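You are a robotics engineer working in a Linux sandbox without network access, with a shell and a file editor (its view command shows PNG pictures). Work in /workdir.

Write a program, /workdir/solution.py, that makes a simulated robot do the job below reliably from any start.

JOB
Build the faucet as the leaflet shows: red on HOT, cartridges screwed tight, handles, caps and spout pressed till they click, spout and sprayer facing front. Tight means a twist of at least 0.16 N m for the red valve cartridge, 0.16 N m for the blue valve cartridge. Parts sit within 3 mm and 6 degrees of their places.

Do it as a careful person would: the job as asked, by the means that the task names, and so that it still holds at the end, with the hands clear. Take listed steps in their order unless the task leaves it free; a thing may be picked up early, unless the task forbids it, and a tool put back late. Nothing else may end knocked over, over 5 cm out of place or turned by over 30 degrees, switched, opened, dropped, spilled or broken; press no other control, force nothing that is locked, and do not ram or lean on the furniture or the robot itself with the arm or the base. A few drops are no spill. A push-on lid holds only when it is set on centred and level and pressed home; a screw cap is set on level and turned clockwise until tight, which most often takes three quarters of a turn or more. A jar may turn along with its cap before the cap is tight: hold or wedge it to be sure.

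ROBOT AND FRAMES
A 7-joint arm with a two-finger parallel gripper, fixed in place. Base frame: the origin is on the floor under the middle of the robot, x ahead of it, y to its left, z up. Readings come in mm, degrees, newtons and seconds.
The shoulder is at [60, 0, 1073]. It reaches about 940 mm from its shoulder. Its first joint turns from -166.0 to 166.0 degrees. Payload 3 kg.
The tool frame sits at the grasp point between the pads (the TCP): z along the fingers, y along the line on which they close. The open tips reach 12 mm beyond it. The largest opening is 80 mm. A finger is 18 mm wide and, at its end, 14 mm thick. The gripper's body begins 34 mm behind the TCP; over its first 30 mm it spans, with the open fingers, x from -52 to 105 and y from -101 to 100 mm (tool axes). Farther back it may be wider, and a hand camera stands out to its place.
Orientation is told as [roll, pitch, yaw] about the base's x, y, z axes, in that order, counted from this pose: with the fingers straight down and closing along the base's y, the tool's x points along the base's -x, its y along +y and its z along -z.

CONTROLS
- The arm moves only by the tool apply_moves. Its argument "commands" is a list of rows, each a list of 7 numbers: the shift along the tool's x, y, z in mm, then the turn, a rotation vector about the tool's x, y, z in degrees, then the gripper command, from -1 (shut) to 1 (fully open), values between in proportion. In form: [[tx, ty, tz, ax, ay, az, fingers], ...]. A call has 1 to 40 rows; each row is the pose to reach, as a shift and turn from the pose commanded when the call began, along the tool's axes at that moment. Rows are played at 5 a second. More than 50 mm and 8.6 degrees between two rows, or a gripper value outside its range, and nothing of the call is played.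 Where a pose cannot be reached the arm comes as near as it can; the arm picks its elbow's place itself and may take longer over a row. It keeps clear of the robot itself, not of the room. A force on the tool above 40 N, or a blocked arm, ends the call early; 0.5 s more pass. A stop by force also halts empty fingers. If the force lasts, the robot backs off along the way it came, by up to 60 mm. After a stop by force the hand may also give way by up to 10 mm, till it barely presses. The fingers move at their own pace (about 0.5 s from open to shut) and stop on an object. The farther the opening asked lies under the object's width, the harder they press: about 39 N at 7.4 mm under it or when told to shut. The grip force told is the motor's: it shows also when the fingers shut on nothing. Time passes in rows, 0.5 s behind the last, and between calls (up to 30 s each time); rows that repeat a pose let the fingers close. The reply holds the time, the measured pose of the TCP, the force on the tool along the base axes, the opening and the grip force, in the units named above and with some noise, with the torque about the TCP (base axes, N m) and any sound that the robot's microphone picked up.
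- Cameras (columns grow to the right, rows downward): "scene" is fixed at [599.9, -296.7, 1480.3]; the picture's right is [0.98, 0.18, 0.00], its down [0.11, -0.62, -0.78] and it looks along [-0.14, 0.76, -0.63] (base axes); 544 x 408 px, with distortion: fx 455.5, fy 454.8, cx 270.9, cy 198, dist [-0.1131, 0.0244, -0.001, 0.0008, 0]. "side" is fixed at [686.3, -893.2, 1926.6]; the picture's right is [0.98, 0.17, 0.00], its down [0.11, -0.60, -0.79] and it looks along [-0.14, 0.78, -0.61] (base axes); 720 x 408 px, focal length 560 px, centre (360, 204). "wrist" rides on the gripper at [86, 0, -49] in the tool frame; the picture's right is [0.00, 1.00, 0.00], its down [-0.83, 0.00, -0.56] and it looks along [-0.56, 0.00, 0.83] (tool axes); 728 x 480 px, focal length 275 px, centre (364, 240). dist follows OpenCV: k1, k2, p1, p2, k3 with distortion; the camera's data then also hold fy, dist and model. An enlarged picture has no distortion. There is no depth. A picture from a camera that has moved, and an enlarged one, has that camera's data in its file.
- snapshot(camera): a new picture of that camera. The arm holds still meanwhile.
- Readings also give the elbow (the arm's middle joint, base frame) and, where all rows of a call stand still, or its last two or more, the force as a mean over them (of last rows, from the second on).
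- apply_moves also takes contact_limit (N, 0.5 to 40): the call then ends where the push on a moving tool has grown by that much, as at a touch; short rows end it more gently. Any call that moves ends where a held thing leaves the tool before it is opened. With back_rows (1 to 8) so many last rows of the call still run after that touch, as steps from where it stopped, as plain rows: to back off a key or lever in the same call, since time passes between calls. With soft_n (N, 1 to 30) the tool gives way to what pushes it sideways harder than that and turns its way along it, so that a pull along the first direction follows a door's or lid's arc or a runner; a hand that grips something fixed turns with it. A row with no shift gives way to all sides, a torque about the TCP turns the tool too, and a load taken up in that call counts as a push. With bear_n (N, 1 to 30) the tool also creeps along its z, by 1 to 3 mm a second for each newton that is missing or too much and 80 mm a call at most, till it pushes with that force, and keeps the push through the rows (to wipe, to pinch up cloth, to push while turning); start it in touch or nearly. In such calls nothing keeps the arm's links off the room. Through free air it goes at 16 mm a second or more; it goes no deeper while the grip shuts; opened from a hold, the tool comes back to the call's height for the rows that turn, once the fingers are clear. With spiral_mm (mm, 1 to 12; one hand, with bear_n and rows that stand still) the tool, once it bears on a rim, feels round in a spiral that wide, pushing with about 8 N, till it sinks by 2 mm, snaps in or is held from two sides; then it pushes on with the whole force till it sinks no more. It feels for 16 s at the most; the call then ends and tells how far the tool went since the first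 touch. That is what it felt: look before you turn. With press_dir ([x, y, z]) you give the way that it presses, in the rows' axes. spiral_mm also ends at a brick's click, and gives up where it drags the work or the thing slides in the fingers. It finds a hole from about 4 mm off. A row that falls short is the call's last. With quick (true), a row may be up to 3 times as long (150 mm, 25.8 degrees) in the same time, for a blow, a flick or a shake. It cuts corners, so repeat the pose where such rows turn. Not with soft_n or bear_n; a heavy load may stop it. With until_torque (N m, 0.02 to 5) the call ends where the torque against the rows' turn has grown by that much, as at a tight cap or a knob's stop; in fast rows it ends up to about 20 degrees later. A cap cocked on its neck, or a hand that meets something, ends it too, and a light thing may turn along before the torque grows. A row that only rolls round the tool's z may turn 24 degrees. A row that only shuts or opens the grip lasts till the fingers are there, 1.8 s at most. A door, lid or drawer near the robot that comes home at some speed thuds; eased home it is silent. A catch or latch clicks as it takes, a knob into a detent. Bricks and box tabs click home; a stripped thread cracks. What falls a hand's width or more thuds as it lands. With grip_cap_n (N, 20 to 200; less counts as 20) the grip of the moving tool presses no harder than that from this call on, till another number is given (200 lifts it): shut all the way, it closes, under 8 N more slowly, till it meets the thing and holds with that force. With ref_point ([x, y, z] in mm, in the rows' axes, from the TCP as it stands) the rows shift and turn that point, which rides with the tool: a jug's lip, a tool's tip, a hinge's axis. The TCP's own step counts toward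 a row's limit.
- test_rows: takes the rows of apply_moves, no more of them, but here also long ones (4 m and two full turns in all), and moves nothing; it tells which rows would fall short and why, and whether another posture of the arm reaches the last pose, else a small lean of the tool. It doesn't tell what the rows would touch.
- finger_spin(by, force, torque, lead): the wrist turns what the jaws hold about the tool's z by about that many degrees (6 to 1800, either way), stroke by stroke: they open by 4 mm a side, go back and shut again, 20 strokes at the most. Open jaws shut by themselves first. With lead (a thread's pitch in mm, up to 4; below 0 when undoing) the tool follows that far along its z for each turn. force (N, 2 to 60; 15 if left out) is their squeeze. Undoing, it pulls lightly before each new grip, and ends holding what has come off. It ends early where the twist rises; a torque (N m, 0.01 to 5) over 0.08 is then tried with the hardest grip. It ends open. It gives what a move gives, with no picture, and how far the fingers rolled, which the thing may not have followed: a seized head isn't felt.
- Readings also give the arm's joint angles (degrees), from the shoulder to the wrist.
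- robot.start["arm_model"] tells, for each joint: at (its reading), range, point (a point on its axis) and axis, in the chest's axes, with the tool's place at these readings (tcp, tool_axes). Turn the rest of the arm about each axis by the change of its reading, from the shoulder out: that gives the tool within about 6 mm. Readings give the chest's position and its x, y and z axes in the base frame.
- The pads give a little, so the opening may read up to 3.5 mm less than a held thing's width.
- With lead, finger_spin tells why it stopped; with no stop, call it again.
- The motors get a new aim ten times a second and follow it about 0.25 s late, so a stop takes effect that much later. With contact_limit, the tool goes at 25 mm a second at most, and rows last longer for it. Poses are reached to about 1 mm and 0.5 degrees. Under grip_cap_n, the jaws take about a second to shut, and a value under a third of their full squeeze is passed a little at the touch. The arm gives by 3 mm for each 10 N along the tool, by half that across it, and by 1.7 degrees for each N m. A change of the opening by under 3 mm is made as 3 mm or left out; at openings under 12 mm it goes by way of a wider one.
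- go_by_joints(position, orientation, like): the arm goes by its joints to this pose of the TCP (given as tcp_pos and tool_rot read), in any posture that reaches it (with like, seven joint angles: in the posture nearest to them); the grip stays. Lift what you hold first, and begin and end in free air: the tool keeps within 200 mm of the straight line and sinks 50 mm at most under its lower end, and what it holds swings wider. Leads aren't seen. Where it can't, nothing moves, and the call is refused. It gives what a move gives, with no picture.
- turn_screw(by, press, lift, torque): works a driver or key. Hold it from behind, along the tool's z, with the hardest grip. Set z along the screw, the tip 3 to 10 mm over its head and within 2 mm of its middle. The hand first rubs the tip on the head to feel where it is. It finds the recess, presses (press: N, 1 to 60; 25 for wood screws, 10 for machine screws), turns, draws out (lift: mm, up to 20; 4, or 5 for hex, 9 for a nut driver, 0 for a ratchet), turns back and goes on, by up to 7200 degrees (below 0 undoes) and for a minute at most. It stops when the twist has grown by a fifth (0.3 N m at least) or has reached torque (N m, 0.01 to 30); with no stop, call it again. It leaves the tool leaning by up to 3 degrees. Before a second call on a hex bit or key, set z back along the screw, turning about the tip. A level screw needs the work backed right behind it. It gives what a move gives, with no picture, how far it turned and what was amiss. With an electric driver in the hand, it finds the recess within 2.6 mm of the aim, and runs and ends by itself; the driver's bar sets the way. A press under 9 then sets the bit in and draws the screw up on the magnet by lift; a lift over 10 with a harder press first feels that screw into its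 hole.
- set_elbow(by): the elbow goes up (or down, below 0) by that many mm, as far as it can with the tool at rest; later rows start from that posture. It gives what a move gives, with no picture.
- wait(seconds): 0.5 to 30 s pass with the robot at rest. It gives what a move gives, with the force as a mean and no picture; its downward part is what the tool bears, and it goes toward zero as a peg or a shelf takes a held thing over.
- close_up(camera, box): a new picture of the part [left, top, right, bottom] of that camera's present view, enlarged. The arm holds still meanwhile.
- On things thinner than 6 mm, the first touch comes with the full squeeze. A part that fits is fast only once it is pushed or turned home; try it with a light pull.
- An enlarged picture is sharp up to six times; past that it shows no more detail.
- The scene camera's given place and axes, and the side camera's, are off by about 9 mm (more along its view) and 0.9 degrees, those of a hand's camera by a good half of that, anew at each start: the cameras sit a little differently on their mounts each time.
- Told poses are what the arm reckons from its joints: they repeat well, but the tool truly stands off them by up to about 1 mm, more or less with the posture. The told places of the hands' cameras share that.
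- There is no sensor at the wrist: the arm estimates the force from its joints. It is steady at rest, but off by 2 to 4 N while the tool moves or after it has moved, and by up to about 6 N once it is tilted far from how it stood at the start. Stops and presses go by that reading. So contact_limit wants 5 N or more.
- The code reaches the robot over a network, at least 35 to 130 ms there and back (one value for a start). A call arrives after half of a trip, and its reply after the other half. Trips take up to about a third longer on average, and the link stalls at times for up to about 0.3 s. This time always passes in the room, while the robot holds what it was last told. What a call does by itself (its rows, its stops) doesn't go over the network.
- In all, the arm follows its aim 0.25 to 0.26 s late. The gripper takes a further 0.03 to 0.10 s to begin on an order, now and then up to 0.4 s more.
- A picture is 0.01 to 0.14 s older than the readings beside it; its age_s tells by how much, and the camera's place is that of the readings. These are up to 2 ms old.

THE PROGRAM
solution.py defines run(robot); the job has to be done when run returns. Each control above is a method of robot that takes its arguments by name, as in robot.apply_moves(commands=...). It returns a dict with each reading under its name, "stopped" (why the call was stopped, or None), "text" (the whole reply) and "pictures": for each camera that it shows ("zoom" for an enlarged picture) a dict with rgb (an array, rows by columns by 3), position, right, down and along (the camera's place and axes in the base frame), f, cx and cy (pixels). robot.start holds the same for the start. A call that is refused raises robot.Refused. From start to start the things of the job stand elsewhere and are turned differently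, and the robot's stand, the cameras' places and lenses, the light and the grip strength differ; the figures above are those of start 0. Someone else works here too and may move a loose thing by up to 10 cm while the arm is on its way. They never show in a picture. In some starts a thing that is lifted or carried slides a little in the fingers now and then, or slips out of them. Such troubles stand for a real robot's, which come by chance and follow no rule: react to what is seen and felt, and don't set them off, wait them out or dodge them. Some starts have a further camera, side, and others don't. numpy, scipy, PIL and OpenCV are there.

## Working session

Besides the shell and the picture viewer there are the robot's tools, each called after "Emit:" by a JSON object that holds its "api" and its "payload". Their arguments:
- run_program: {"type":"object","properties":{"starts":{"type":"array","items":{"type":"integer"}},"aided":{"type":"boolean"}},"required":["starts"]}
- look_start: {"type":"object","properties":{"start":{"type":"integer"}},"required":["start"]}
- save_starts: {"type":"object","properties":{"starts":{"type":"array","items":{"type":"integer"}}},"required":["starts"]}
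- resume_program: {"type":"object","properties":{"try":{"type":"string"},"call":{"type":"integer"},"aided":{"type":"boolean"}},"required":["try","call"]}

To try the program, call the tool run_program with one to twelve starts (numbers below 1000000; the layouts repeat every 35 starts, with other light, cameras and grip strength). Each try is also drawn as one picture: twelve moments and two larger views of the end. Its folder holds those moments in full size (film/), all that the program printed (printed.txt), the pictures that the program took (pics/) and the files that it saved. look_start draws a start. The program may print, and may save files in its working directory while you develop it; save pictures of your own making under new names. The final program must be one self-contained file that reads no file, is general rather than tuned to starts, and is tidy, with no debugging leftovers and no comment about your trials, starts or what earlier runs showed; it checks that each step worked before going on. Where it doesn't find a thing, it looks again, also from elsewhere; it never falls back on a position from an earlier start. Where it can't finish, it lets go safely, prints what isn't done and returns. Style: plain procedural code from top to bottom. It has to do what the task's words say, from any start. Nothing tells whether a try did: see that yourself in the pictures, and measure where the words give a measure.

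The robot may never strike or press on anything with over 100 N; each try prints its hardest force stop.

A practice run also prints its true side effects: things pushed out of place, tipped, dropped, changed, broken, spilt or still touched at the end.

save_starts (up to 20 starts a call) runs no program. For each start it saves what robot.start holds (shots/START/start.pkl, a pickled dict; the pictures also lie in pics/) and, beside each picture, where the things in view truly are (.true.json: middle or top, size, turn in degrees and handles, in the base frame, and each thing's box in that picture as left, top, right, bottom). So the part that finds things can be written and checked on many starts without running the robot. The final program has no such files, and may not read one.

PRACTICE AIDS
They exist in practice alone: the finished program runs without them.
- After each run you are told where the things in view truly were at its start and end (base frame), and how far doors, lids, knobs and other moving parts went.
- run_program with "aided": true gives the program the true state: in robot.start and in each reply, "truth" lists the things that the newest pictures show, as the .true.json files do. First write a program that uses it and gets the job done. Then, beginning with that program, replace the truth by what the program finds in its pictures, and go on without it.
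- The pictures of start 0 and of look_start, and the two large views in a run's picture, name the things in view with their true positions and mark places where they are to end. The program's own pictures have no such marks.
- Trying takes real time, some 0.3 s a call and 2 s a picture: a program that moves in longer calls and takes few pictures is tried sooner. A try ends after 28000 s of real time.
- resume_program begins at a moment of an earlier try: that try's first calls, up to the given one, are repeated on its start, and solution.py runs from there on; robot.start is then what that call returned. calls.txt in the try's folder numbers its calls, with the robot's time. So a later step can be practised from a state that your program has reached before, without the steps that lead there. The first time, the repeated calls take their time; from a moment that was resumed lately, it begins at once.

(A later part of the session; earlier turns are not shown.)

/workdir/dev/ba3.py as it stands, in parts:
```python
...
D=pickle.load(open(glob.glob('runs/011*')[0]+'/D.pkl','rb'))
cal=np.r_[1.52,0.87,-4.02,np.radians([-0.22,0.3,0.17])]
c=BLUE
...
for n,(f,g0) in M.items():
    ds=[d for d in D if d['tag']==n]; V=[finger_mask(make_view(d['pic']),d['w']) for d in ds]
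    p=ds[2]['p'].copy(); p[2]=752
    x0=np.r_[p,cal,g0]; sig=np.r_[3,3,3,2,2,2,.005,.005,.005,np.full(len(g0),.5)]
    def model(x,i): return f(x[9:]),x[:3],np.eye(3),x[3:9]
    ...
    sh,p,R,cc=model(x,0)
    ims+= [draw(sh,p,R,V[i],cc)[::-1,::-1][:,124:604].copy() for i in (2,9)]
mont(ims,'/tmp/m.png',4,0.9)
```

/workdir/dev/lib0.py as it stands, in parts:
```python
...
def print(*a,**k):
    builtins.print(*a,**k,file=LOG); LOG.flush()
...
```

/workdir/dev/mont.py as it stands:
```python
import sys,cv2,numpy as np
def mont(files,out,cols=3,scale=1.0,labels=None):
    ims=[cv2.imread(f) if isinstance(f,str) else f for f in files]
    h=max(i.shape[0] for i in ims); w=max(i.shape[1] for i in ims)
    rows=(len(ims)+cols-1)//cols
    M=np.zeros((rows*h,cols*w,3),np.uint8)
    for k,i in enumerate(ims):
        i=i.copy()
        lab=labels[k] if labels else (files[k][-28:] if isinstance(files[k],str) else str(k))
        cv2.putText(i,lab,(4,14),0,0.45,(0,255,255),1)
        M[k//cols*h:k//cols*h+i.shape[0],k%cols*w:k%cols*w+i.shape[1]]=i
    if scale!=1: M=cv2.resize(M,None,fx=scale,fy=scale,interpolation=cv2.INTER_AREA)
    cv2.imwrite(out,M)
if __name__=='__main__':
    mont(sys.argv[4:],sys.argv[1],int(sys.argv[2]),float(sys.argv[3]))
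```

View /tmp/m.png

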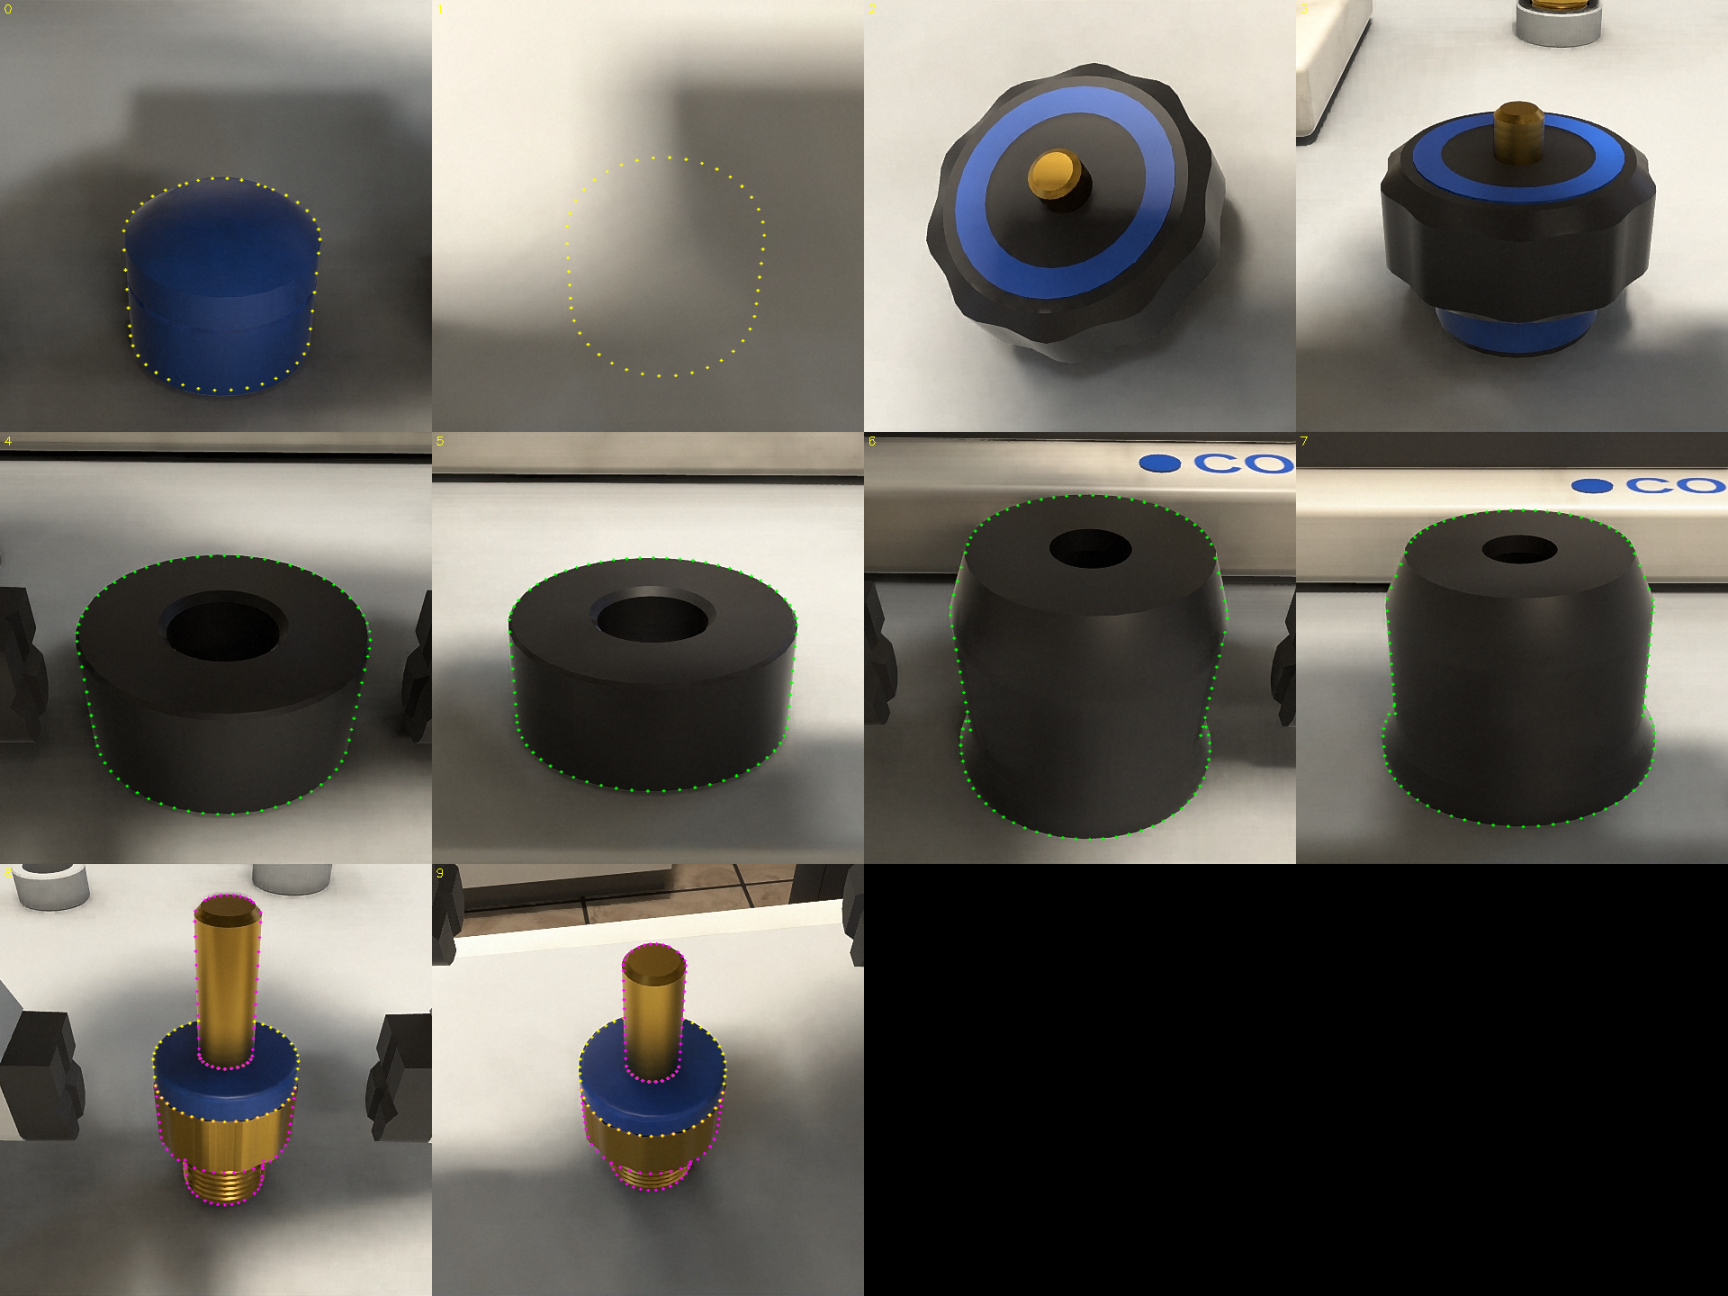

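```bash
cd /workdir; python3 - <<'E'
import pickle,glob,numpy as np
D=pickle.load(open(glob.glob('runs/011*')[0]+'/D.pkl','rb'))
for d in D[11:34]: print(d['tag'],d['p'],d['pic']['position'],d['w'])
E
sed -n 28,70p runs/011_start0/calls.txt | tr '\n' ';'
```

```text
cap [553.7 258.1 836.4] [492.  199.2 885.8] 49.9
cap [554.  257.8 792.7] [492.1 198.5 841.7] 49.9
cap [554.  258.  767.4] [491.9 199.7 815.5] 49.9
cap [554.2 258.  766.1] [494.3 319.9 815.3] 49.9
cap [553.8 257.9 817.1] [494.5 320.5 865.9] 49.9
cap [553.5 258.8 817.2] [616.4 318.1 865.9] 49.9
cap [554.  258.2 817.2] [616.5 317.7 865.9] 49.9
cap [553.9 258.1 816.1] [616.4 317.6 865.2] 49.9
cap [553.8 258.2 815.2] [617.1 317.2 864.2] 49.9
cap [553.8 258.  815.2] [617.2 317.2 864.2] 49.9
cap [553.8 258.  815.2] [617.2 317.2 864.2] 49.9
handle [553.5 258.1 929.5] [616.6 316.8 978.3] 69.9
handle [553.5 258.1 929.5] [616.6 316.8 978.3] 69.9
handle [553.5 258.1 929.5] [616.6 316.8 978.3] 69.9
handle [614.1 224.  775.7] [554.2 286.1 824.9] 69.9
handle [614.4 224.7 826.5] [555.  287.2 875.4] 69.9
handle [613.9 223.4 825.9] [673.5 161.4 874.5] 69.9
handle [613.3 224.  776. ] [672.6 162.3 825.2] 69.9
handle [615.2 224.7 775.9] [685.6 272.3 825.8] 69.9
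handle [613.8 223.6 801.5] [685.8 271.5 850.6] 69.9
handle [595.7 206.9 830.8] [525.3 138.5 838.8] 69.9
handle [629.  239.3 820.6] [587.4 200.4 901.4] 69.9
collar [489.6 290.4 836.1] [427.8 231.1 885.4] 61.9
28 36.5 s apply_moves;29 38.1 s apply_moves;30 38.3 s close_up;31 39.7 s apply_moves;32 41.0 s apply_moves;33 42.0 s apply_moves;34 43.5 s apply_moves;35 45.0 s apply_moves;36 45.8 s apply_moves;37 46.8 s apply_moves;38 46.9 s close_up;39 48.2 s apply_moves;40 48.4 s close_up;41 49.4 s apply_moves;42 49.6 s close_up;43 52.8 s apply_moves;44 53.0 s close_up;45 54.2 s apply_moves;46 54.3 s close_up;47 57.7 s apply_moves;48 57.9 s close_up;49 58.8 s apply_moves;50 58.9 s close_up;51 59.7 s apply_moves;52 59.9 s close_up;53 60.7 s apply_moves;54 60.9 s close_up;55 61.7 s apply_moves;56 62.6 s apply_moves;57 62.7 s close_up;58 63.6 s apply_moves;59 64.4 s apply_moves;60 64.5 s close_up;61 65.4 s apply_moves;62 66.6 s apply_moves;63 67.8 s apply_moves;64 68.7 s apply_moves;65 69.5 s apply_moves;66 70.4 s apply_moves;67 71.3 s apply_moves;68 71.5 s close_up;69 72.3 s apply_moves;70 72.5 s close_up;
```

```bash
cd /workdir; sed -i "s/    ds=\[d for d in D if d\['tag'\]==n\];/    ds=[d for d in D if d['tag']==n]; ds=ds[:6] if n=='cap' else ds[3:4]*0+[ds[4],ds[5],ds[3]]+ds[6:]+ds[3:5] if n=='handle' else ds;/; s/for i in (2,9)/for i in (2,4)/; s/sig=np.r_\[3,3,3,2,2,2,.005,.005,.005/sig=np.r_[3,3,3,.1,.1,.1,.001,.001,.001/; s/cal=np.r_\[1.52,0.87,-4.02,np.radians(\[-0.22,0.3,0.17\])\]/cal=np.r_[1.62,0.87,-4.7,np.radians([-0.26,0.3,0.19])]/" dev/ba3.py; python3 dev/ba3.py
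cat > dev/reach.py <<'E'
import json,glob,numpy as np
LAY={}
for s in range(35):
    T={}
    for f in glob.glob(f'/workdir/shots/{s}/pics/*.true.json'):
        for t in json.load(open(f))['things']: T[(t['name'],tuple(t['centre']))]=t
    LAY[s]=list(T.values())
def Rz(a): a=np.radians(a); return np.array([[np.cos(a),-np.sin(a)],[np.sin(a),np.cos(a)]])
if __name__=='__main__':
  for s,T in LAY.items():
    g=lambda n:[t for t in T if t['name']==n]
    r=lambda p:np.hypot(p[0]-60,p[1]); be=lambda p:np.degrees(np.arctan2(p[1],p[0]-60))
    w=lambda a:(a+180)%360-180
    b=g('faucet body')[0]; P=[b['centre'][:2]+Rz(b['yaw'])@[x,0] for x in(-135,-35,65,140)]
    sp=g('gooseneck spout')[0]; st=sp['centre'][:2]+Rz(sp['yaw'])@[0,62]
    y=g('side sprayer')[0]
    print(s,'hot/post/cold/holder',[int(r(p)) for p in P],'back-vs-radial post %4d holder %4d'%(w(b['yaw']+90-be(P[1])),w(b['yaw']+90-be(P[3]))),'| stem r %d ang %d'%(r(st),w(sp['yaw']+90-be(st))),'| sprayer r %d ang %d'%(r(y['centre']),w(y['yaw']+90-be(y['centre']))),'| carts',[(int(r(t['centre'])),t['tilt']) for t in g('red valve cartridge')+g('blue valve cartridge')],'cov',[(int(r(t['centre'])),t['tilt']) for t in g('valve cover')+g('spout collar')])
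E
python3 dev/reach.py
```

```text
cap [554.02 259.36 752.73] [ 1.64  0.87 -4.7 ] [-0.26  0.28  0.19] [ 9.54 10.98 12.81 13.7 ]
handle [614.81 224.53 752.04] [ 1.58  0.88 -4.7 ] [-0.27  0.32  0.18] [13.64  0.7   7.32 22.14 14.44 26.76 18.5  31.4  16.5  12.41  4.08 39.02]
collar [489.65 291.91 752.44] [ 1.61  0.87 -4.71] [-0.26  0.3   0.19] [21.88 17.65]
cover [477.28 382.33 751.77] [ 1.6   0.88 -4.7 ] [-0.25  0.31  0.19] [23.88  2.52 21.45  6.6  21.46 28.15 17.81 36.36]
cart [671.3  160.79 751.99] [ 1.62  0.88 -4.69] [-0.25  0.31  0.2 ] [13.44 14.14 25.89 13.32 30.6   4.89 53.12  8.76]
0 hot/post/cold/holder [693, 681, 683, 694] back-vs-radial post   -2 holder   11 | stem r 839 ang -24 | sprayer r 806 ang 24 | carts [(760, 0), (758, 0)] cov [(505, 20), (565, 0), (636, 0)]
1 hot/post/cold/holder [558, 534, 528, 536] back-vs-radial post   -8 holder   10 | stem r 725 ang -33 | sprayer r 651 ang 26 | carts [(612, 84), (601, 0)] cov [(357, 0), (453, 0), (666, 0)]
2 hot/post/cold/holder [617, 585, 569, 569] back-vs-radial post  -14 holder    3 | stem r 792 ang -35 | sprayer r 664 ang 20 | carts [(698, 0), (624, 0)] cov [(805, 24), (669, 0), (715, 0)]
3 hot/post/cold/holder [775, 743, 724, 718] back-vs-radial post  -14 holder   -1 | stem r 858 ang -33 | sprayer r 725 ang 18 | carts [(767, 0), (689, 0)] cov [(728, 0), (462, 0), (538, 32)]
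4 hot/post/cold/holder [640, 617, 610, 615] back-vs-radial post   -8 holder    7 | stem r 805 ang -31 | sprayer r 717 ang 22 | carts [(716, 0), (673, 0)] cov [(627, 0), (711, 0), (470, 0)]
5 hot/post/cold/holder [546, 521, 515, 523] back-vs-radial post   -9 holder   10 | stem r 715 ang -33 | sprayer r 639 ang 27 | carts [(624, 0), (588, 0)] cov [(708, 0), (440, 0), (406, 0)]
6 hot/post/cold/holder [690, 676, 677, 687] back-vs-radial post   -3 holder   10 | stem r 837 ang -25 | sprayer r 799 ang 24 | carts [(735, 84), (751, 0)] cov [(875, 0), (502, 0), (499, 25)]
7 hot/post/cold/holder [757, 768, 791, 816] back-vs-radial post  170 holder  157 | stem r 891 ang -30 | sprayer r 781 ang 18 | carts [(804, 0), (751, 86)] cov [(529, 0), (471, 22), (505, 0)]
8 hot/post/cold/holder [655, 660, 679, 702] back-vs-radial post    6 holder   21 | stem r 770 ang -23 | sprayer r 780 ang 29 | carts [(694, 0), (754, 90)] cov [(761, 25), (685, 0), (471, 0)]
9 hot/post/cold/holder [675, 696, 730, 763] back-vs-radial post  164 holder  151 | stem r 878 ang -29 | sprayer r 788 ang 19 | carts [(792, 0), (748, 0)] cov [(667, 0), (514, 0), (673, 0)]
10 hot/post/cold/holder [754, 749, 756, 770] back-vs-radial post  179 holder  166 | stem r 922 ang -27 | sprayer r 820 ang 160 | carts [(838, 0), (794, 0)] cov [(757, 0), (778, 0), (523, 22)]
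11 hot/post/cold/holder [637, 617, 613, 620] back-vs-radial post   -6 holder    9 | stem r 794 ang -29 | sprayer r 731 ang 24 | carts [(693, 83), (684, 0)] cov [(454, 0), (774, 0), (419, 0)]
12 hot/post/cold/holder [638, 599, 575, 568] back-vs-radial post  -18 holder   -1 | stem r 821 ang -38 | sprayer r 649 ang 16 | carts [(724, 0), (615, 0)] cov [(487, 0), (451, 0), (525, 0)]
13 hot/post/cold/holder [653, 615, 592, 585] back-vs-radial post -161 holder -178 | stem r 771 ang -31 | sprayer r 688 ang 24 | carts [(682, 0), (623, 90)] cov [(359, 25), (680, 0), (624, 0)]
14 hot/post/cold/holder [645, 632, 635, 648] back-vs-radial post   -2 holder   12 | stem r 794 ang -25 | sprayer r 765 ang 26 | carts [(712, 0), (714, 0)] cov [(536, 0), (621, 0), (753, 0)]
15 hot/post/cold/holder [775, 767, 771, 783] back-vs-radial post   -1 holder   11 | stem r 841 ang -25 | sprayer r 797 ang 24 | carts [(760, 0), (751, 0)] cov [(606, 0), (625, 0), (518, 25)]
16 hot/post/cold/holder [615, 603, 608, 622] back-vs-radial post   -1 holder   14 | stem r 804 ang -27 | sprayer r 754 ang 24 | carts [(721, 0), (706, 0)] cov [(613, 0), (691, 0), (478, 0)]
17 hot/post/cold/holder [708, 682, 670, 671] back-vs-radial post  -10 holder    3 | stem r 874 ang -31 | sprayer r 761 ang 18 | carts [(786, 0), (723, 0)] cov [(782, 0), (610, 0), (527, 0)]
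18 hot/post/cold/holder [667, 655, 657, 668] back-vs-radial post   -3 holder   12 | stem r 815 ang -25 | sprayer r 783 ang 25 | carts [(735, 0), (734, 0)] cov [(507, 0), (772, 0), (663, 0)]
19 hot/post/cold/holder [622, 613, 620, 635] back-vs-radial post    0 holder   15 | stem r 646 ang -18 | sprayer r 756 ang 39 | carts [(579, 0), (687, 0)] cov [(346, 0), (801, 27), (395, 0)]
20 hot/post/cold/holder [566, 564, 580, 602] back-vs-radial post    3 holder   20 | stem r 621 ang -20 | sprayer r 732 ang 40 | carts [(547, 83), (661, 0)] cov [(625, 0), (761, 17), (359, 32)]
21 hot/post/cold/holder [709, 682, 669, 668] back-vs-radial post  -11 holder    3 | stem r 875 ang -31 | sprayer r 758 ang 18 | carts [(786, 0), (743, 90)] cov [(770, 0), (520, 0), (578, 0)]
22 hot/post/cold/holder [746, 758, 783, 809] back-vs-radial post  169 holder  157 | stem r 903 ang -31 | sprayer r 768 ang 140 | carts [(814, 0), (740, 0)] cov [(598, 24), (489, 23), (558, 0)]
23 hot/post/cold/holder [630, 616, 619, 631] back-vs-radial post   -3 holder   12 | stem r 781 ang -27 | sprayer r 748 ang 27 | carts [(699, 0), (697, 0)] cov [(508, 0), (429, 0), (470, 0)]
24 hot/post/cold/holder [728, 676, 635, 613] back-vs-radial post  -28 holder  -13 | stem r 828 ang -31 | sprayer r 728 ang 21 | carts [(739, 0), (686, 0)] cov [(586, 0), (448, 0), (612, 0)]
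25 hot/post/cold/holder [670, 640, 624, 623] back-vs-radial post  -13 holder    2 | stem r 842 ang -33 | sprayer r 713 ang 18 | carts [(751, 0), (662, 84)] cov [(659, 0), (744, 0), (775, 0)]
26 hot/post/cold/holder [482, 579, 676, 750] back-vs-radial post  103 holder  100 | stem r 847 ang -33 | sprayer r 724 ang 19 | carts [(757, 0), (674, 85)] cov [(686, 0), (443, 0), (604, 0)]
27 hot/post/cold/holder [585, 553, 538, 539] back-vs-radial post -166 holder  175 | stem r 700 ang -21 | sprayer r 759 ang 34 | carts [(627, 0), (696, 0)] cov [(440, 0), (711, 0), (382, 0)]
28 hot/post/cold/holder [688, 651, 628, 620] back-vs-radial post  -17 holder   -2 | stem r 868 ang -36 | sprayer r 696 ang 14 | carts [(773, 0), (664, 0)] cov [(547, 0), (575, 0), (770, 0)]
29 hot/post/cold/holder [604, 586, 584, 595] back-vs-radial post -174 holder  168 | stem r 781 ang -36 | sprayer r 645 ang 21 | carts [(686, 0), (605, 0)] cov [(416, 0), (408, 0), (446, 0)]
30 hot/post/cold/holder [625, 595, 581, 582] back-vs-radial post  -12 holder    4 | stem r 798 ang -34 | sprayer r 677 ang 20 | carts [(705, 0), (637, 0)] cov [(839, 0), (754, 0), (529, 0)]
31 hot/post/cold/holder [625, 594, 579, 579] back-vs-radial post  -13 holder    3 | stem r 801 ang -34 | sprayer r 673 ang 20 | carts [(707, 0), (633, 0)] cov [(754, 0), (651, 0), (572, 0)]
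32 hot/post/cold/holder [692, 678, 679, 689] back-vs-radial post   -3 holder   10 | stem r 837 ang -25 | sprayer r 802 ang 24 | carts [(757, 0), (755, 0)] cov [(812, 0), (855, 90), (466, 27)]
33 hot/post/cold/holder [749, 744, 752, 766] back-vs-radial post    0 holder   13 | stem r 844 ang -23 | sprayer r 817 ang 25 | carts [(766, 0), (769, 0)] cov [(766, 0), (696, 0), (573, 0)]
34 hot/post/cold/holder [581, 567, 571, 584] back-vs-radial post -176 holder  165 | stem r 745 ang -34 | sprayer r 642 ang 24 | carts [(652, 0), (596, 0)] cov [(414, 0), (333, 0), (452, 31)]
```

```bash
cd /workdir; ls; ls dev; cat dev/lib0.py; cat dev/vis.py
```

```text
dev
pics
runs
shots
solution.py
start0
ba0.py
ba1.py
ba2.py
ba3.py
e1.py
e2.py
e3.py
e4.py
e5.py
e6.py
e7.py
geo.py
last.py
lib0.py
mont.py
reach.py
summ.py
summ.txt
vis.py
import numpy as np, cv2, time, pickle
from scipy.spatial.transform import Rotation as Rot
R0=np.diag([-1.,1.,-1.])
S={}
def rz(a): return Rot.from_euler('z',a,degrees=True).as_matrix()
def ry(a): return Rot.from_euler('y',a,degrees=True).as_matrix()
def rx(a): return Rot.from_euler('x',a,degrees=True).as_matrix()
def note(r):
    if 'tcp_pos' in r:
        S['p']=np.array(r['tcp_pos'],float); S['R']=Rot.from_euler('xyz',r['tool_rot'],degrees=True).as_matrix()@R0
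        S['r']=r
    if 'truth' in r: S['truth']=r['truth']
    return r
def init(robot):
    S['robot']=robot; note(robot.start); S['g']=robot.start['grip_width']/40-1
def down(yaw,tilt=0): return rz(yaw)@R0@ry(tilt)
def rows_to(p,R,g,step=40,astep=8):
    d=S['R'].T@(np.array(p)-S['p']); rv=Rot.from_matrix(S['R'].T@R).as_rotvec(degrees=True)
    n=int(max(1,np.ceil(np.linalg.norm(d)/step),np.ceil(np.linalg.norm(rv)/astep)))
    return [[*(d*k/n),*(rv*k/n),g] for k in range(1,n+1)]
def move(p=None,R=None,w=None,step=40,astep=8,hold=0,**kw):
    if w is not None: S['g']=w/40-1
    p=S['p'] if p is None else p; R=S['R'] if R is None else R
    rows=rows_to(p,R,S['g'],step,astep); rows+= [rows[-1]]*hold
    r=note(S['robot'].apply_moves(commands=[[float(x) for x in q] for q in rows[:40]],**kw))
    return r
def show(r,tag=''):
    print(tag,'|',r['text'].replace('\n','; ').split('joint angles')[0], '| stopped:',r['stopped'], '| extra:', [l for l in r['text'].split('\n') if l.split(':')[0] not in ('clock','tcp_pos','tool_rot','contact_force','torque','grip_width','finger_force','elbow','chest position','chest axes')])
def things(name):
    T=S['truth']; T=T['things'] if isinstance(T,dict) else T
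    return [t for t in T if t['name']==name]
def proj(pic,P):
    d=np.array(P)-pic['position']; z=d@pic['along']
    return np.array([pic['cx']+pic['f']*(d@pic['right'])/z,pic['cy']+pic['f']*(d@pic['down'])/z])
CAMP=np.array([86,0,-49.]); CAMA=np.array([-.56,0,.83]); CAMA/=np.linalg.norm(CAMA)
def wristcam():
    R=S['R']; return dict(position=S['p']+R@CAMP,right=R@[0,1,0],down=R@[-.83,0,-.56],along=R@CAMA,f=275,cx=364,cy=240)
def zoom_at(P,size):
    c=wristcam(); u=proj(c,P); h=size/2*275/((np.array(P)-c['position'])@c['along']); w=h*728/480
    return note(S['robot'].close_up(camera='wrist',box=[int(max(0,u[0]-w)),int(max(0,u[1]-h)),int(min(728,u[0]+w)),int(min(480,u[1]+h))]))
import builtins
LOG=open('log.txt','w')
def print(*a,**k):
    builtins.print(*a,**k,file=LOG); LOG.flush()
def show(r,tag=''):
    ex=[l for l in r['text'].split('\n') if l.split(':')[0] not in ('clock','tcp_pos','tool_rot','contact_force','torque','grip_width','finger_force','elbow','chest position','chest axes','joint angles','mean force',"joints allow a turn about the tool's z of")]
    print(tag,'t',r['clock'],'p',r['tcp_pos'],r['tool_rot'],'F',r['contact_force'],'T',r['torque'],'w',r['grip_width'],r['finger_force'],'j7',r['joint angles'][6],'|',r['stopped'],ex)
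D=[]
def tr(name=None):
    r=note(S['robot'].snapshot(camera='scene'))
    for t in r['truth']:
        if name and name in t['name']: print('   TRUE',t['name'],t['centre'],t['yaw'],t['tilt'],t['foot_top_z'],{k:v for k,v in t.items() if k not in('name','centre','yaw','tilt','foot_top_z','size','box')})
    return r
def keep(tag,P,size):
    D.append(dict(tag=tag,pic=zoom_at(P,size)['pictures']['zoom'],p=S['p'],R=S['R'],w=S['r']['grip_width'])); pickle.dump(D,open('D.pkl','wb'))
def travel(p,R,z=1000):
    move([*S['p'][:2],max(z,S['p'][2])]); move([p[0],p[1],max(z,p[2])],R); move(p,R,hold=1); return move(p,R)
def grip(w):
    S['g']=w/40-1
    return note(S['robot'].apply_moves(commands=[[0,0,0,0,0,0,S['g']]]*2))
def bear(n,rows=10,**kw):
    return note(S['robot'].apply_moves(commands=[[0,0,0,0,0,0,S['g']]]*rows,bear_n=n,**kw))
BODY=np.array([549.4,473.45,752]); BY=-46.18
def bp(x,z): return BODY+rz(BY)@[x,0,z]
import numpy as np, cv2
from scipy.spatial.transform import Rotation as Rot
DARK, RED, BLUE, BRASS, PLAIN = range(5)
CAL = np.zeros(6)

def unit(v):
    return v / np.linalg.norm(v, axis=-1, keepdims=True)

def turn(v):
    return Rot.from_rotvec(v).as_matrix()

def make_view(pic):
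    lg = np.log(pic['rgb'].astype(np.float32) + 16)
    tints = np.dstack([-lg.mean(2), lg[..., 0] - lg[..., 1], lg[..., 2] - lg[..., 0], lg[..., 1] - lg[..., 2]])
    axes = np.array([pic['right'], pic['down'], pic['along']], float)
    return dict(rgb=pic['rgb'], tints=tints, place=np.array(pic['position'], float), axes=axes, f=pic['f'], mid=np.array([pic['cx'], pic['cy']]), blurred={})

def camera(view, cal=None):
    cal = CAL if cal is None else cal
    return view['place'] + cal[:3] @ view['axes'], turn(cal[3:]) @ view['axes']

def project(view, pts, cal=None):
    eye, axes = camera(view, cal)
    q = (pts - eye) @ axes.T
    depth = np.maximum(q[..., 2], 1.0)
    return q[..., :2] / depth[..., None] * view['f'] + view['mid'], depth

def solid(profile, at=(0, 0, 0), axis=(0, 0, 1)):
    prof = np.array(profile, float)
    z = unit(np.array(axis, float))
    x = np.array([1., 0, 0])
    lo = prof[:, 1].min() - 1
    size = (int((prof[:, 1].max() - lo + 2) * 4), int((prof[:, 0].max() + 2) * 4))
    fill = np.zeros(size, np.uint8)
    cv2.fillPoly(fill, [np.round((prof[:, :2] - [0, lo]) * 4).astype(np.int32)], 1)
    fill = cv2.erode(fill, np.ones((3, 3), np.uint8))
    return dict(prof=prof, at=np.array(at, float), axes=np.array([x, np.cross(z, x), z]), fill=fill, lo=lo)

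def solid_edges(s, eye):
    eye = s['axes'] @ (eye - s['at'])
    rz, tint = s['prof'][:, :2], s['prof'][:-1, 2].astype(int)
    seg = np.diff(rz, axis=0)
    length = np.linalg.norm(seg, axis=1)
    seg = seg / length[:, None]
    nrm = seg[:, ::-1] * [1, -1]
    rho, phi = np.hypot(eye[0], eye[1]), np.arctan2(eye[1], eye[0])
    out = []
    for i in range(len(seg)):
        r, z = rz[i]
        if i and r > 0:
            a = np.linspace(0, 2 * np.pi, int(16 + 2 * round(r)), endpoint=False)
            c, sn, o = np.cos(a), np.sin(a), np.zeros_like(a)
            front = [nrm[k, 0] * (rho * np.cos(a - phi) - r) + nrm[k, 1] * (eye[2] - z) > 0 for k in (i - 1, i)]
            convex = seg[i - 1, 0] * seg[i, 1] - seg[i - 1, 1] * seg[i, 0] > 0
            for k, sign in ((0, 1), (1, -1)):
                j = i - 1 + k
                keep = front[k] & np.where(front[1 - k], tint[i] != tint[i - 1], convex)
                away = sign * np.c_[seg[j, 0] * c, seg[j, 0] * sn, seg[j, 1] + o]
                out.append(np.c_[r * c, r * sn, z + o, -sn, c, o, away, o + tint[j], keep])
        if abs(nrm[i, 0]) > 0.3 and length[i] > 1.9:
            n = max(1, int(length[i] / 2 + 0.3))
            rr, zz = (rz[i] + np.outer((np.arange(n) + 0.5) / n * length[i], seg[i])).T
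            cosine = (rr - nrm[i, 1] * (eye[2] - zz) / nrm[i, 0]) / rho
            for sign in (1, -1):
                a = phi + sign * np.arccos(np.clip(cosine, -1, 1))
                c, sn, o = np.cos(a), np.sin(a), np.zeros_like(a)
                out.append(np.c_[rr * c, rr * sn, zz, seg[i, 0] * c, seg[i, 0] * sn, seg[i, 1] + o,
                                 nrm[i, 0] * c, nrm[i, 0] * sn, nrm[i, 1] + o, o + tint[i], (abs(cosine) < 1) & (nrm[i, 0] > 0)])
    out = np.vstack(out)
    out[:, :9] = (out[:, :9].reshape(-1, 3, 3) @ s['axes']).reshape(-1, 9)
    out[:, :3] += s['at']
    return out

STEPS = np.r_[np.arange(1, 12, 0.75), np.arange(12, 70, 2.0)]
def hidden(shape, pts, eye):
    rays = pts[:, None] + unit(eye - pts)[:, None] * STEPS[:, None]
    hit = np.zeros(len(pts), bool)
    for s in shape:
        q = (rays - s['at']) @ s['axes'].T
        i = np.clip((q[..., 2] - s['lo']) * 4 + 0.5, 0, s['fill'].shape[0] - 1).astype(int)
        j = np.minimum(np.hypot(q[..., 0], q[..., 1]) * 4 + 0.5, s['fill'].shape[1] - 1).astype(int)
        hit |= s['fill'][i, j].any(1)
    return hit

def edges(shape, pos, rot, view, cal=None, cull=True):
    eye = rot.T @ (camera(view, cal)[0] - pos)
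    e = np.vstack([solid_edges(s, eye) for s in shape])
    keep = (e[:, 10] > 0) & (e[:, 9] != PLAIN)
    if cull:
        keep[keep] = ~hidden(shape, e[keep, :3], eye)
    pts = e[:, :3] @ rot.T + pos
    px, depth = project(view, pts, cal)
    along = unit(project(view, pts + 0.05 * e[:, 3:6] @ rot.T, cal)[0] - px + 1e-9)
    normal = along[:, ::-1] * [1, -1]
    normal *= np.sign((normal * (project(view, pts + 0.05 * e[:, 6:9] @ rot.T, cal)[0] - px)).sum(1))[:, None]
    h, w = view['tints'].shape[:2]
    keep &= (px > 3).all(1) & (px < [w - 4, h - 4]).all(1) & (depth > 20)
    return pts, px, normal, depth / view['f'], e[:, 9].astype(int), keep

def search(view, px, normal, mm, tint, reach):
    step = max(0.7, reach / np.median(mm) / 10)
    level = int(round(np.log2(max(step, 1.0))))
    if level not in view['blurred']:
        view['blurred'][level] = cv2.GaussianBlur(view['tints'], (0, 0), 0.7 * 2 ** level)
    n = max(3, int(reach / np.median(mm) / step))
    s = np.arange(-n - 2, n + 3) * step
    at = (px[:, None] - 0.5 + normal[:, None] * s[:, None]).astype(np.float32)
    v = cv2.remap(view['blurred'][level], at[..., 0], at[..., 1], cv2.INTER_LINEAR, borderMode=cv2.BORDER_REPLICATE)
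    v = v[np.arange(len(px)), :, tint]
    drop = v[:, :-2] - v[:, 2:]
    peak = (drop[:, 1:-1] >= drop[:, :-2]) & (drop[:, 1:-1] >= drop[:, 2:])
    merit = np.minimum(drop[:, 1:-1], 0.25 + 0.2 * drop[:, 1:-1]) * peak * np.exp(-0.7 * (s[2:-2] / s[-3]) ** 2)
    k = merit.argmax(1) + 1
    rows = np.arange(len(px))
    a, b, c = drop[rows, k - 1], drop[rows, k], drop[rows, k + 1]
    shift = s[k + 1] + step * np.clip(0.5 * (a - c) / np.minimum(a - 2 * b + c, -1e-6), -1, 1)
    return shift, np.clip((b - 0.03) / 0.12, 0, 1) * (merit.max(1) > 0)

def draw(shape,pos,rot,view,cal=None,img=None):
    img=view['rgb'][...,::-1].copy() if img is None else img
    pts,px,nr,mm,t,k=edges(shape,pos,rot,view,cal)
    for u,n,c in zip(px[k],nr[k],t[k]):
        cv2.circle(img,tuple(np.round((u-0.5)*8).astype(int)),9,[(0,255,0),(255,255,0),(0,255,255),(255,0,255)][c],-1,cv2.LINE_AA,3)
    return img

def fit(shape, pos, rot, views, slack, reaches, pivot=(0,0,0)):
    pos0, rot0 = np.array(pos, float), rot
    pos = pos0 + rot @ pivot
    pos0 = pos.copy()
    slack = np.array(slack, float) * [1, 1, 1, 0.01745, 0.01745, 0.01745] + 1e-9
    score = 0
    for reach in reaches:
        rows = []
        for v in views:
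            pts, px, normal, mm, tint, keep = edges(shape, pos - rot @ pivot, rot, v)
            if 'open' in v:
                keep[keep] = v['open'][px[keep, 1].astype(int), px[keep, 0].astype(int)]
            if keep.sum() < 5:
                continue
            pts, px, normal, mm, tint = pts[keep], px[keep], normal[keep], mm[keep], tint[keep]
            shift, trust = search(v, px, normal, mm, tint, reach)
            g = np.c_[normal, -(normal * (px - v['mid'])).sum(1) / v['f']] @ camera(v)[1]
            rows.append(np.c_[g, np.cross(pts - pos, g), shift * mm, trust])
        if not rows: break
        rows = np.vstack(rows)
        jac, miss, trust = rows[:, :6] * slack, rows[:, 6], rows[:, 7]
        off = np.r_[pos - pos0, Rot.from_matrix(rot @ rot0.T).as_rotvec()] / slack
        d = np.zeros(6)
        for k in range(8):
            e = miss - jac @ d
            w = 4 * trust / (1 + (e / (reach * (0.6 if k < 3 else 0.3))) ** 2) ** 2
            d = np.linalg.solve((jac.T * w) @ jac + np.eye(6), (jac.T * w) @ miss - off)
        pos, rot = pos + d[:3] * slack[:3], turn(d[3:] * slack[3:]) @ rot
        score = np.mean(trust * (abs(miss - jac @ d) < 0.5))
    return pos - rot @ pivot, rot, score

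def cap_shape(c): return [solid([(0,0,c),(9.3,0,c),(9.3,10.8,c),(6.5,12.8,c),(3.2,13.7,c),(0,14,c)])]
def handle_shape(c): return [solid([(0,0,DARK),(13.1,0,DARK),(13.1,.8,c),(13.1,7.3,DARK),(21.9,14.5,DARK),(21.9,26.6,DARK),(18.5,31.3,DARK),(16.5,31.3,c),(12.3,31.3,DARK),(4,31.3,BRASS),(4,38,BRASS),(3,39,BRASS),(0,39,BRASS)])]
def cartridge_shape(c): return [solid([(0,0,BRASS),(8,0,BRASS),(8.7,1,BRASS),(8.7,14,BRASS),(13.5,14,BRASS),(13.5,26,c),(13.4,30.3,c),(12.7,31,c),(4.9,31,BRASS),(4.9,52,BRASS),(3.9,53,BRASS),(0,53,BRASS)])]
COLLAR=[solid([(0,0,DARK),(21.8,0,DARK),(21.8,17.4,DARK),(21.2,18,DARK),(0,18,DARK)])]
COVER=[solid([(0,0,DARK),(23.6,0,DARK),(23.6,2.5,DARK),(21.4,6.6,DARK),(21.3,28.2,DARK),(17.3,36.3,DARK),(0,36.3,DARK)])]
def spout_shape():
    hub,hz,tr,zc,Rr,zn,nr,nl=14.8,50.7,10.1,151,58,113,12.2,24
    sh=[solid([(0,0,DARK),(hub,0,DARK),(hub,hz,DARK),(tr,hz+4,DARK),(tr,zc,PLAIN),(0,zc,PLAIN)]),
        solid([(0,zn,DARK),(nr,zn,DARK),(nr,zn+nl,DARK),(tr,zn+nl,DARK),(tr,zc,PLAIN),(0,zc,PLAIN)],(0,-2*Rr,0))]
    A=np.linspace(0,np.pi,13); P=np.c_[0*A,-Rr+Rr*np.cos(A),zc+Rr*np.sin(A)]
    for a,b in zip(P,P[1:]):
        L=np.linalg.norm(b-a); sh.append(solid([(0,0,PLAIN),(tr-.01,0,PLAIN),(tr,0.01,DARK),(tr,L,PLAIN),(0,L,PLAIN)],a,b-a))
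    return sh
SPOUT=spout_shape()
SPRAYER=[solid([(0,0,DARK),(10,0,DARK),(10,23,DARK),(14.8,23,DARK),(14.8,32.4,DARK),(12.4,35.6,DARK),(13.3,103.5,DARK),(10.3,107.5,DARK),(0,107.5,DARK)]),
     solid([(0,0,DARK),(10.7,0,DARK),(14.6,30.9,DARK),(12,30.9,PLAIN),(0,30.9,PLAIN)],(0,1.5,102.6),(0,-np.cos(.276),-np.sin(.276)))]
def seat(x): return solid([(0,36.3,PLAIN),(13.7,36.3,BRASS),(13.7,49.8,BRASS),(13,50.5,BRASS),(10.4,50.5,BRASS),(9.7,49.8,PLAIN),(9.7,37.3,PLAIN),(0,37.3,PLAIN)],(x,0,0))
def dot(x,c): return solid([(0,21.3,PLAIN),(6,21.3,PLAIN),(6,22.3,PLAIN),(4.9,22.3,c),(0,22.3,c)],(x,-41.8,0))
BODYS=[seat(-135),seat(65),solid([(0,36.3,PLAIN),(7.7,36.3,BRASS),(7.7,78.7,BRASS),(6.7,79.7,BRASS),(0,79.7,BRASS)],(-35,0,0)),
      solid([(0,22.3,DARK),(18.8,22.3,DARK),(18.8,47.3,DARK),(18.1,48,DARK),(0,48,DARK)],(140,0,0)),dot(-166,RED),dot(34,BLUE)]
CAMAXES=np.array([[0,1,0],[-.827,0,-.562],[-.562,0,.827]])
def finger_mask(view,w):
    R=view['axes'].T@CAMAXES; p=view['place']-R@[86,0,-49]
    m=np.ones(view['rgb'].shape[:2],np.uint8)
    for s in(1,-1):
        for ys,zs in (((-1,16),(-10,14)),((6,28),(-36,-8))):
            P=np.array([(x,s*(w/2+y),z) for x in(-11,11) for y in ys for z in zs])@R.T+p
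            cv2.fillConvexPoly(m,cv2.convexHull(project(view,P)[0].astype(np.int32)),0)
    view['open']=m>0; view['tool']=(p,R)
    return view
```

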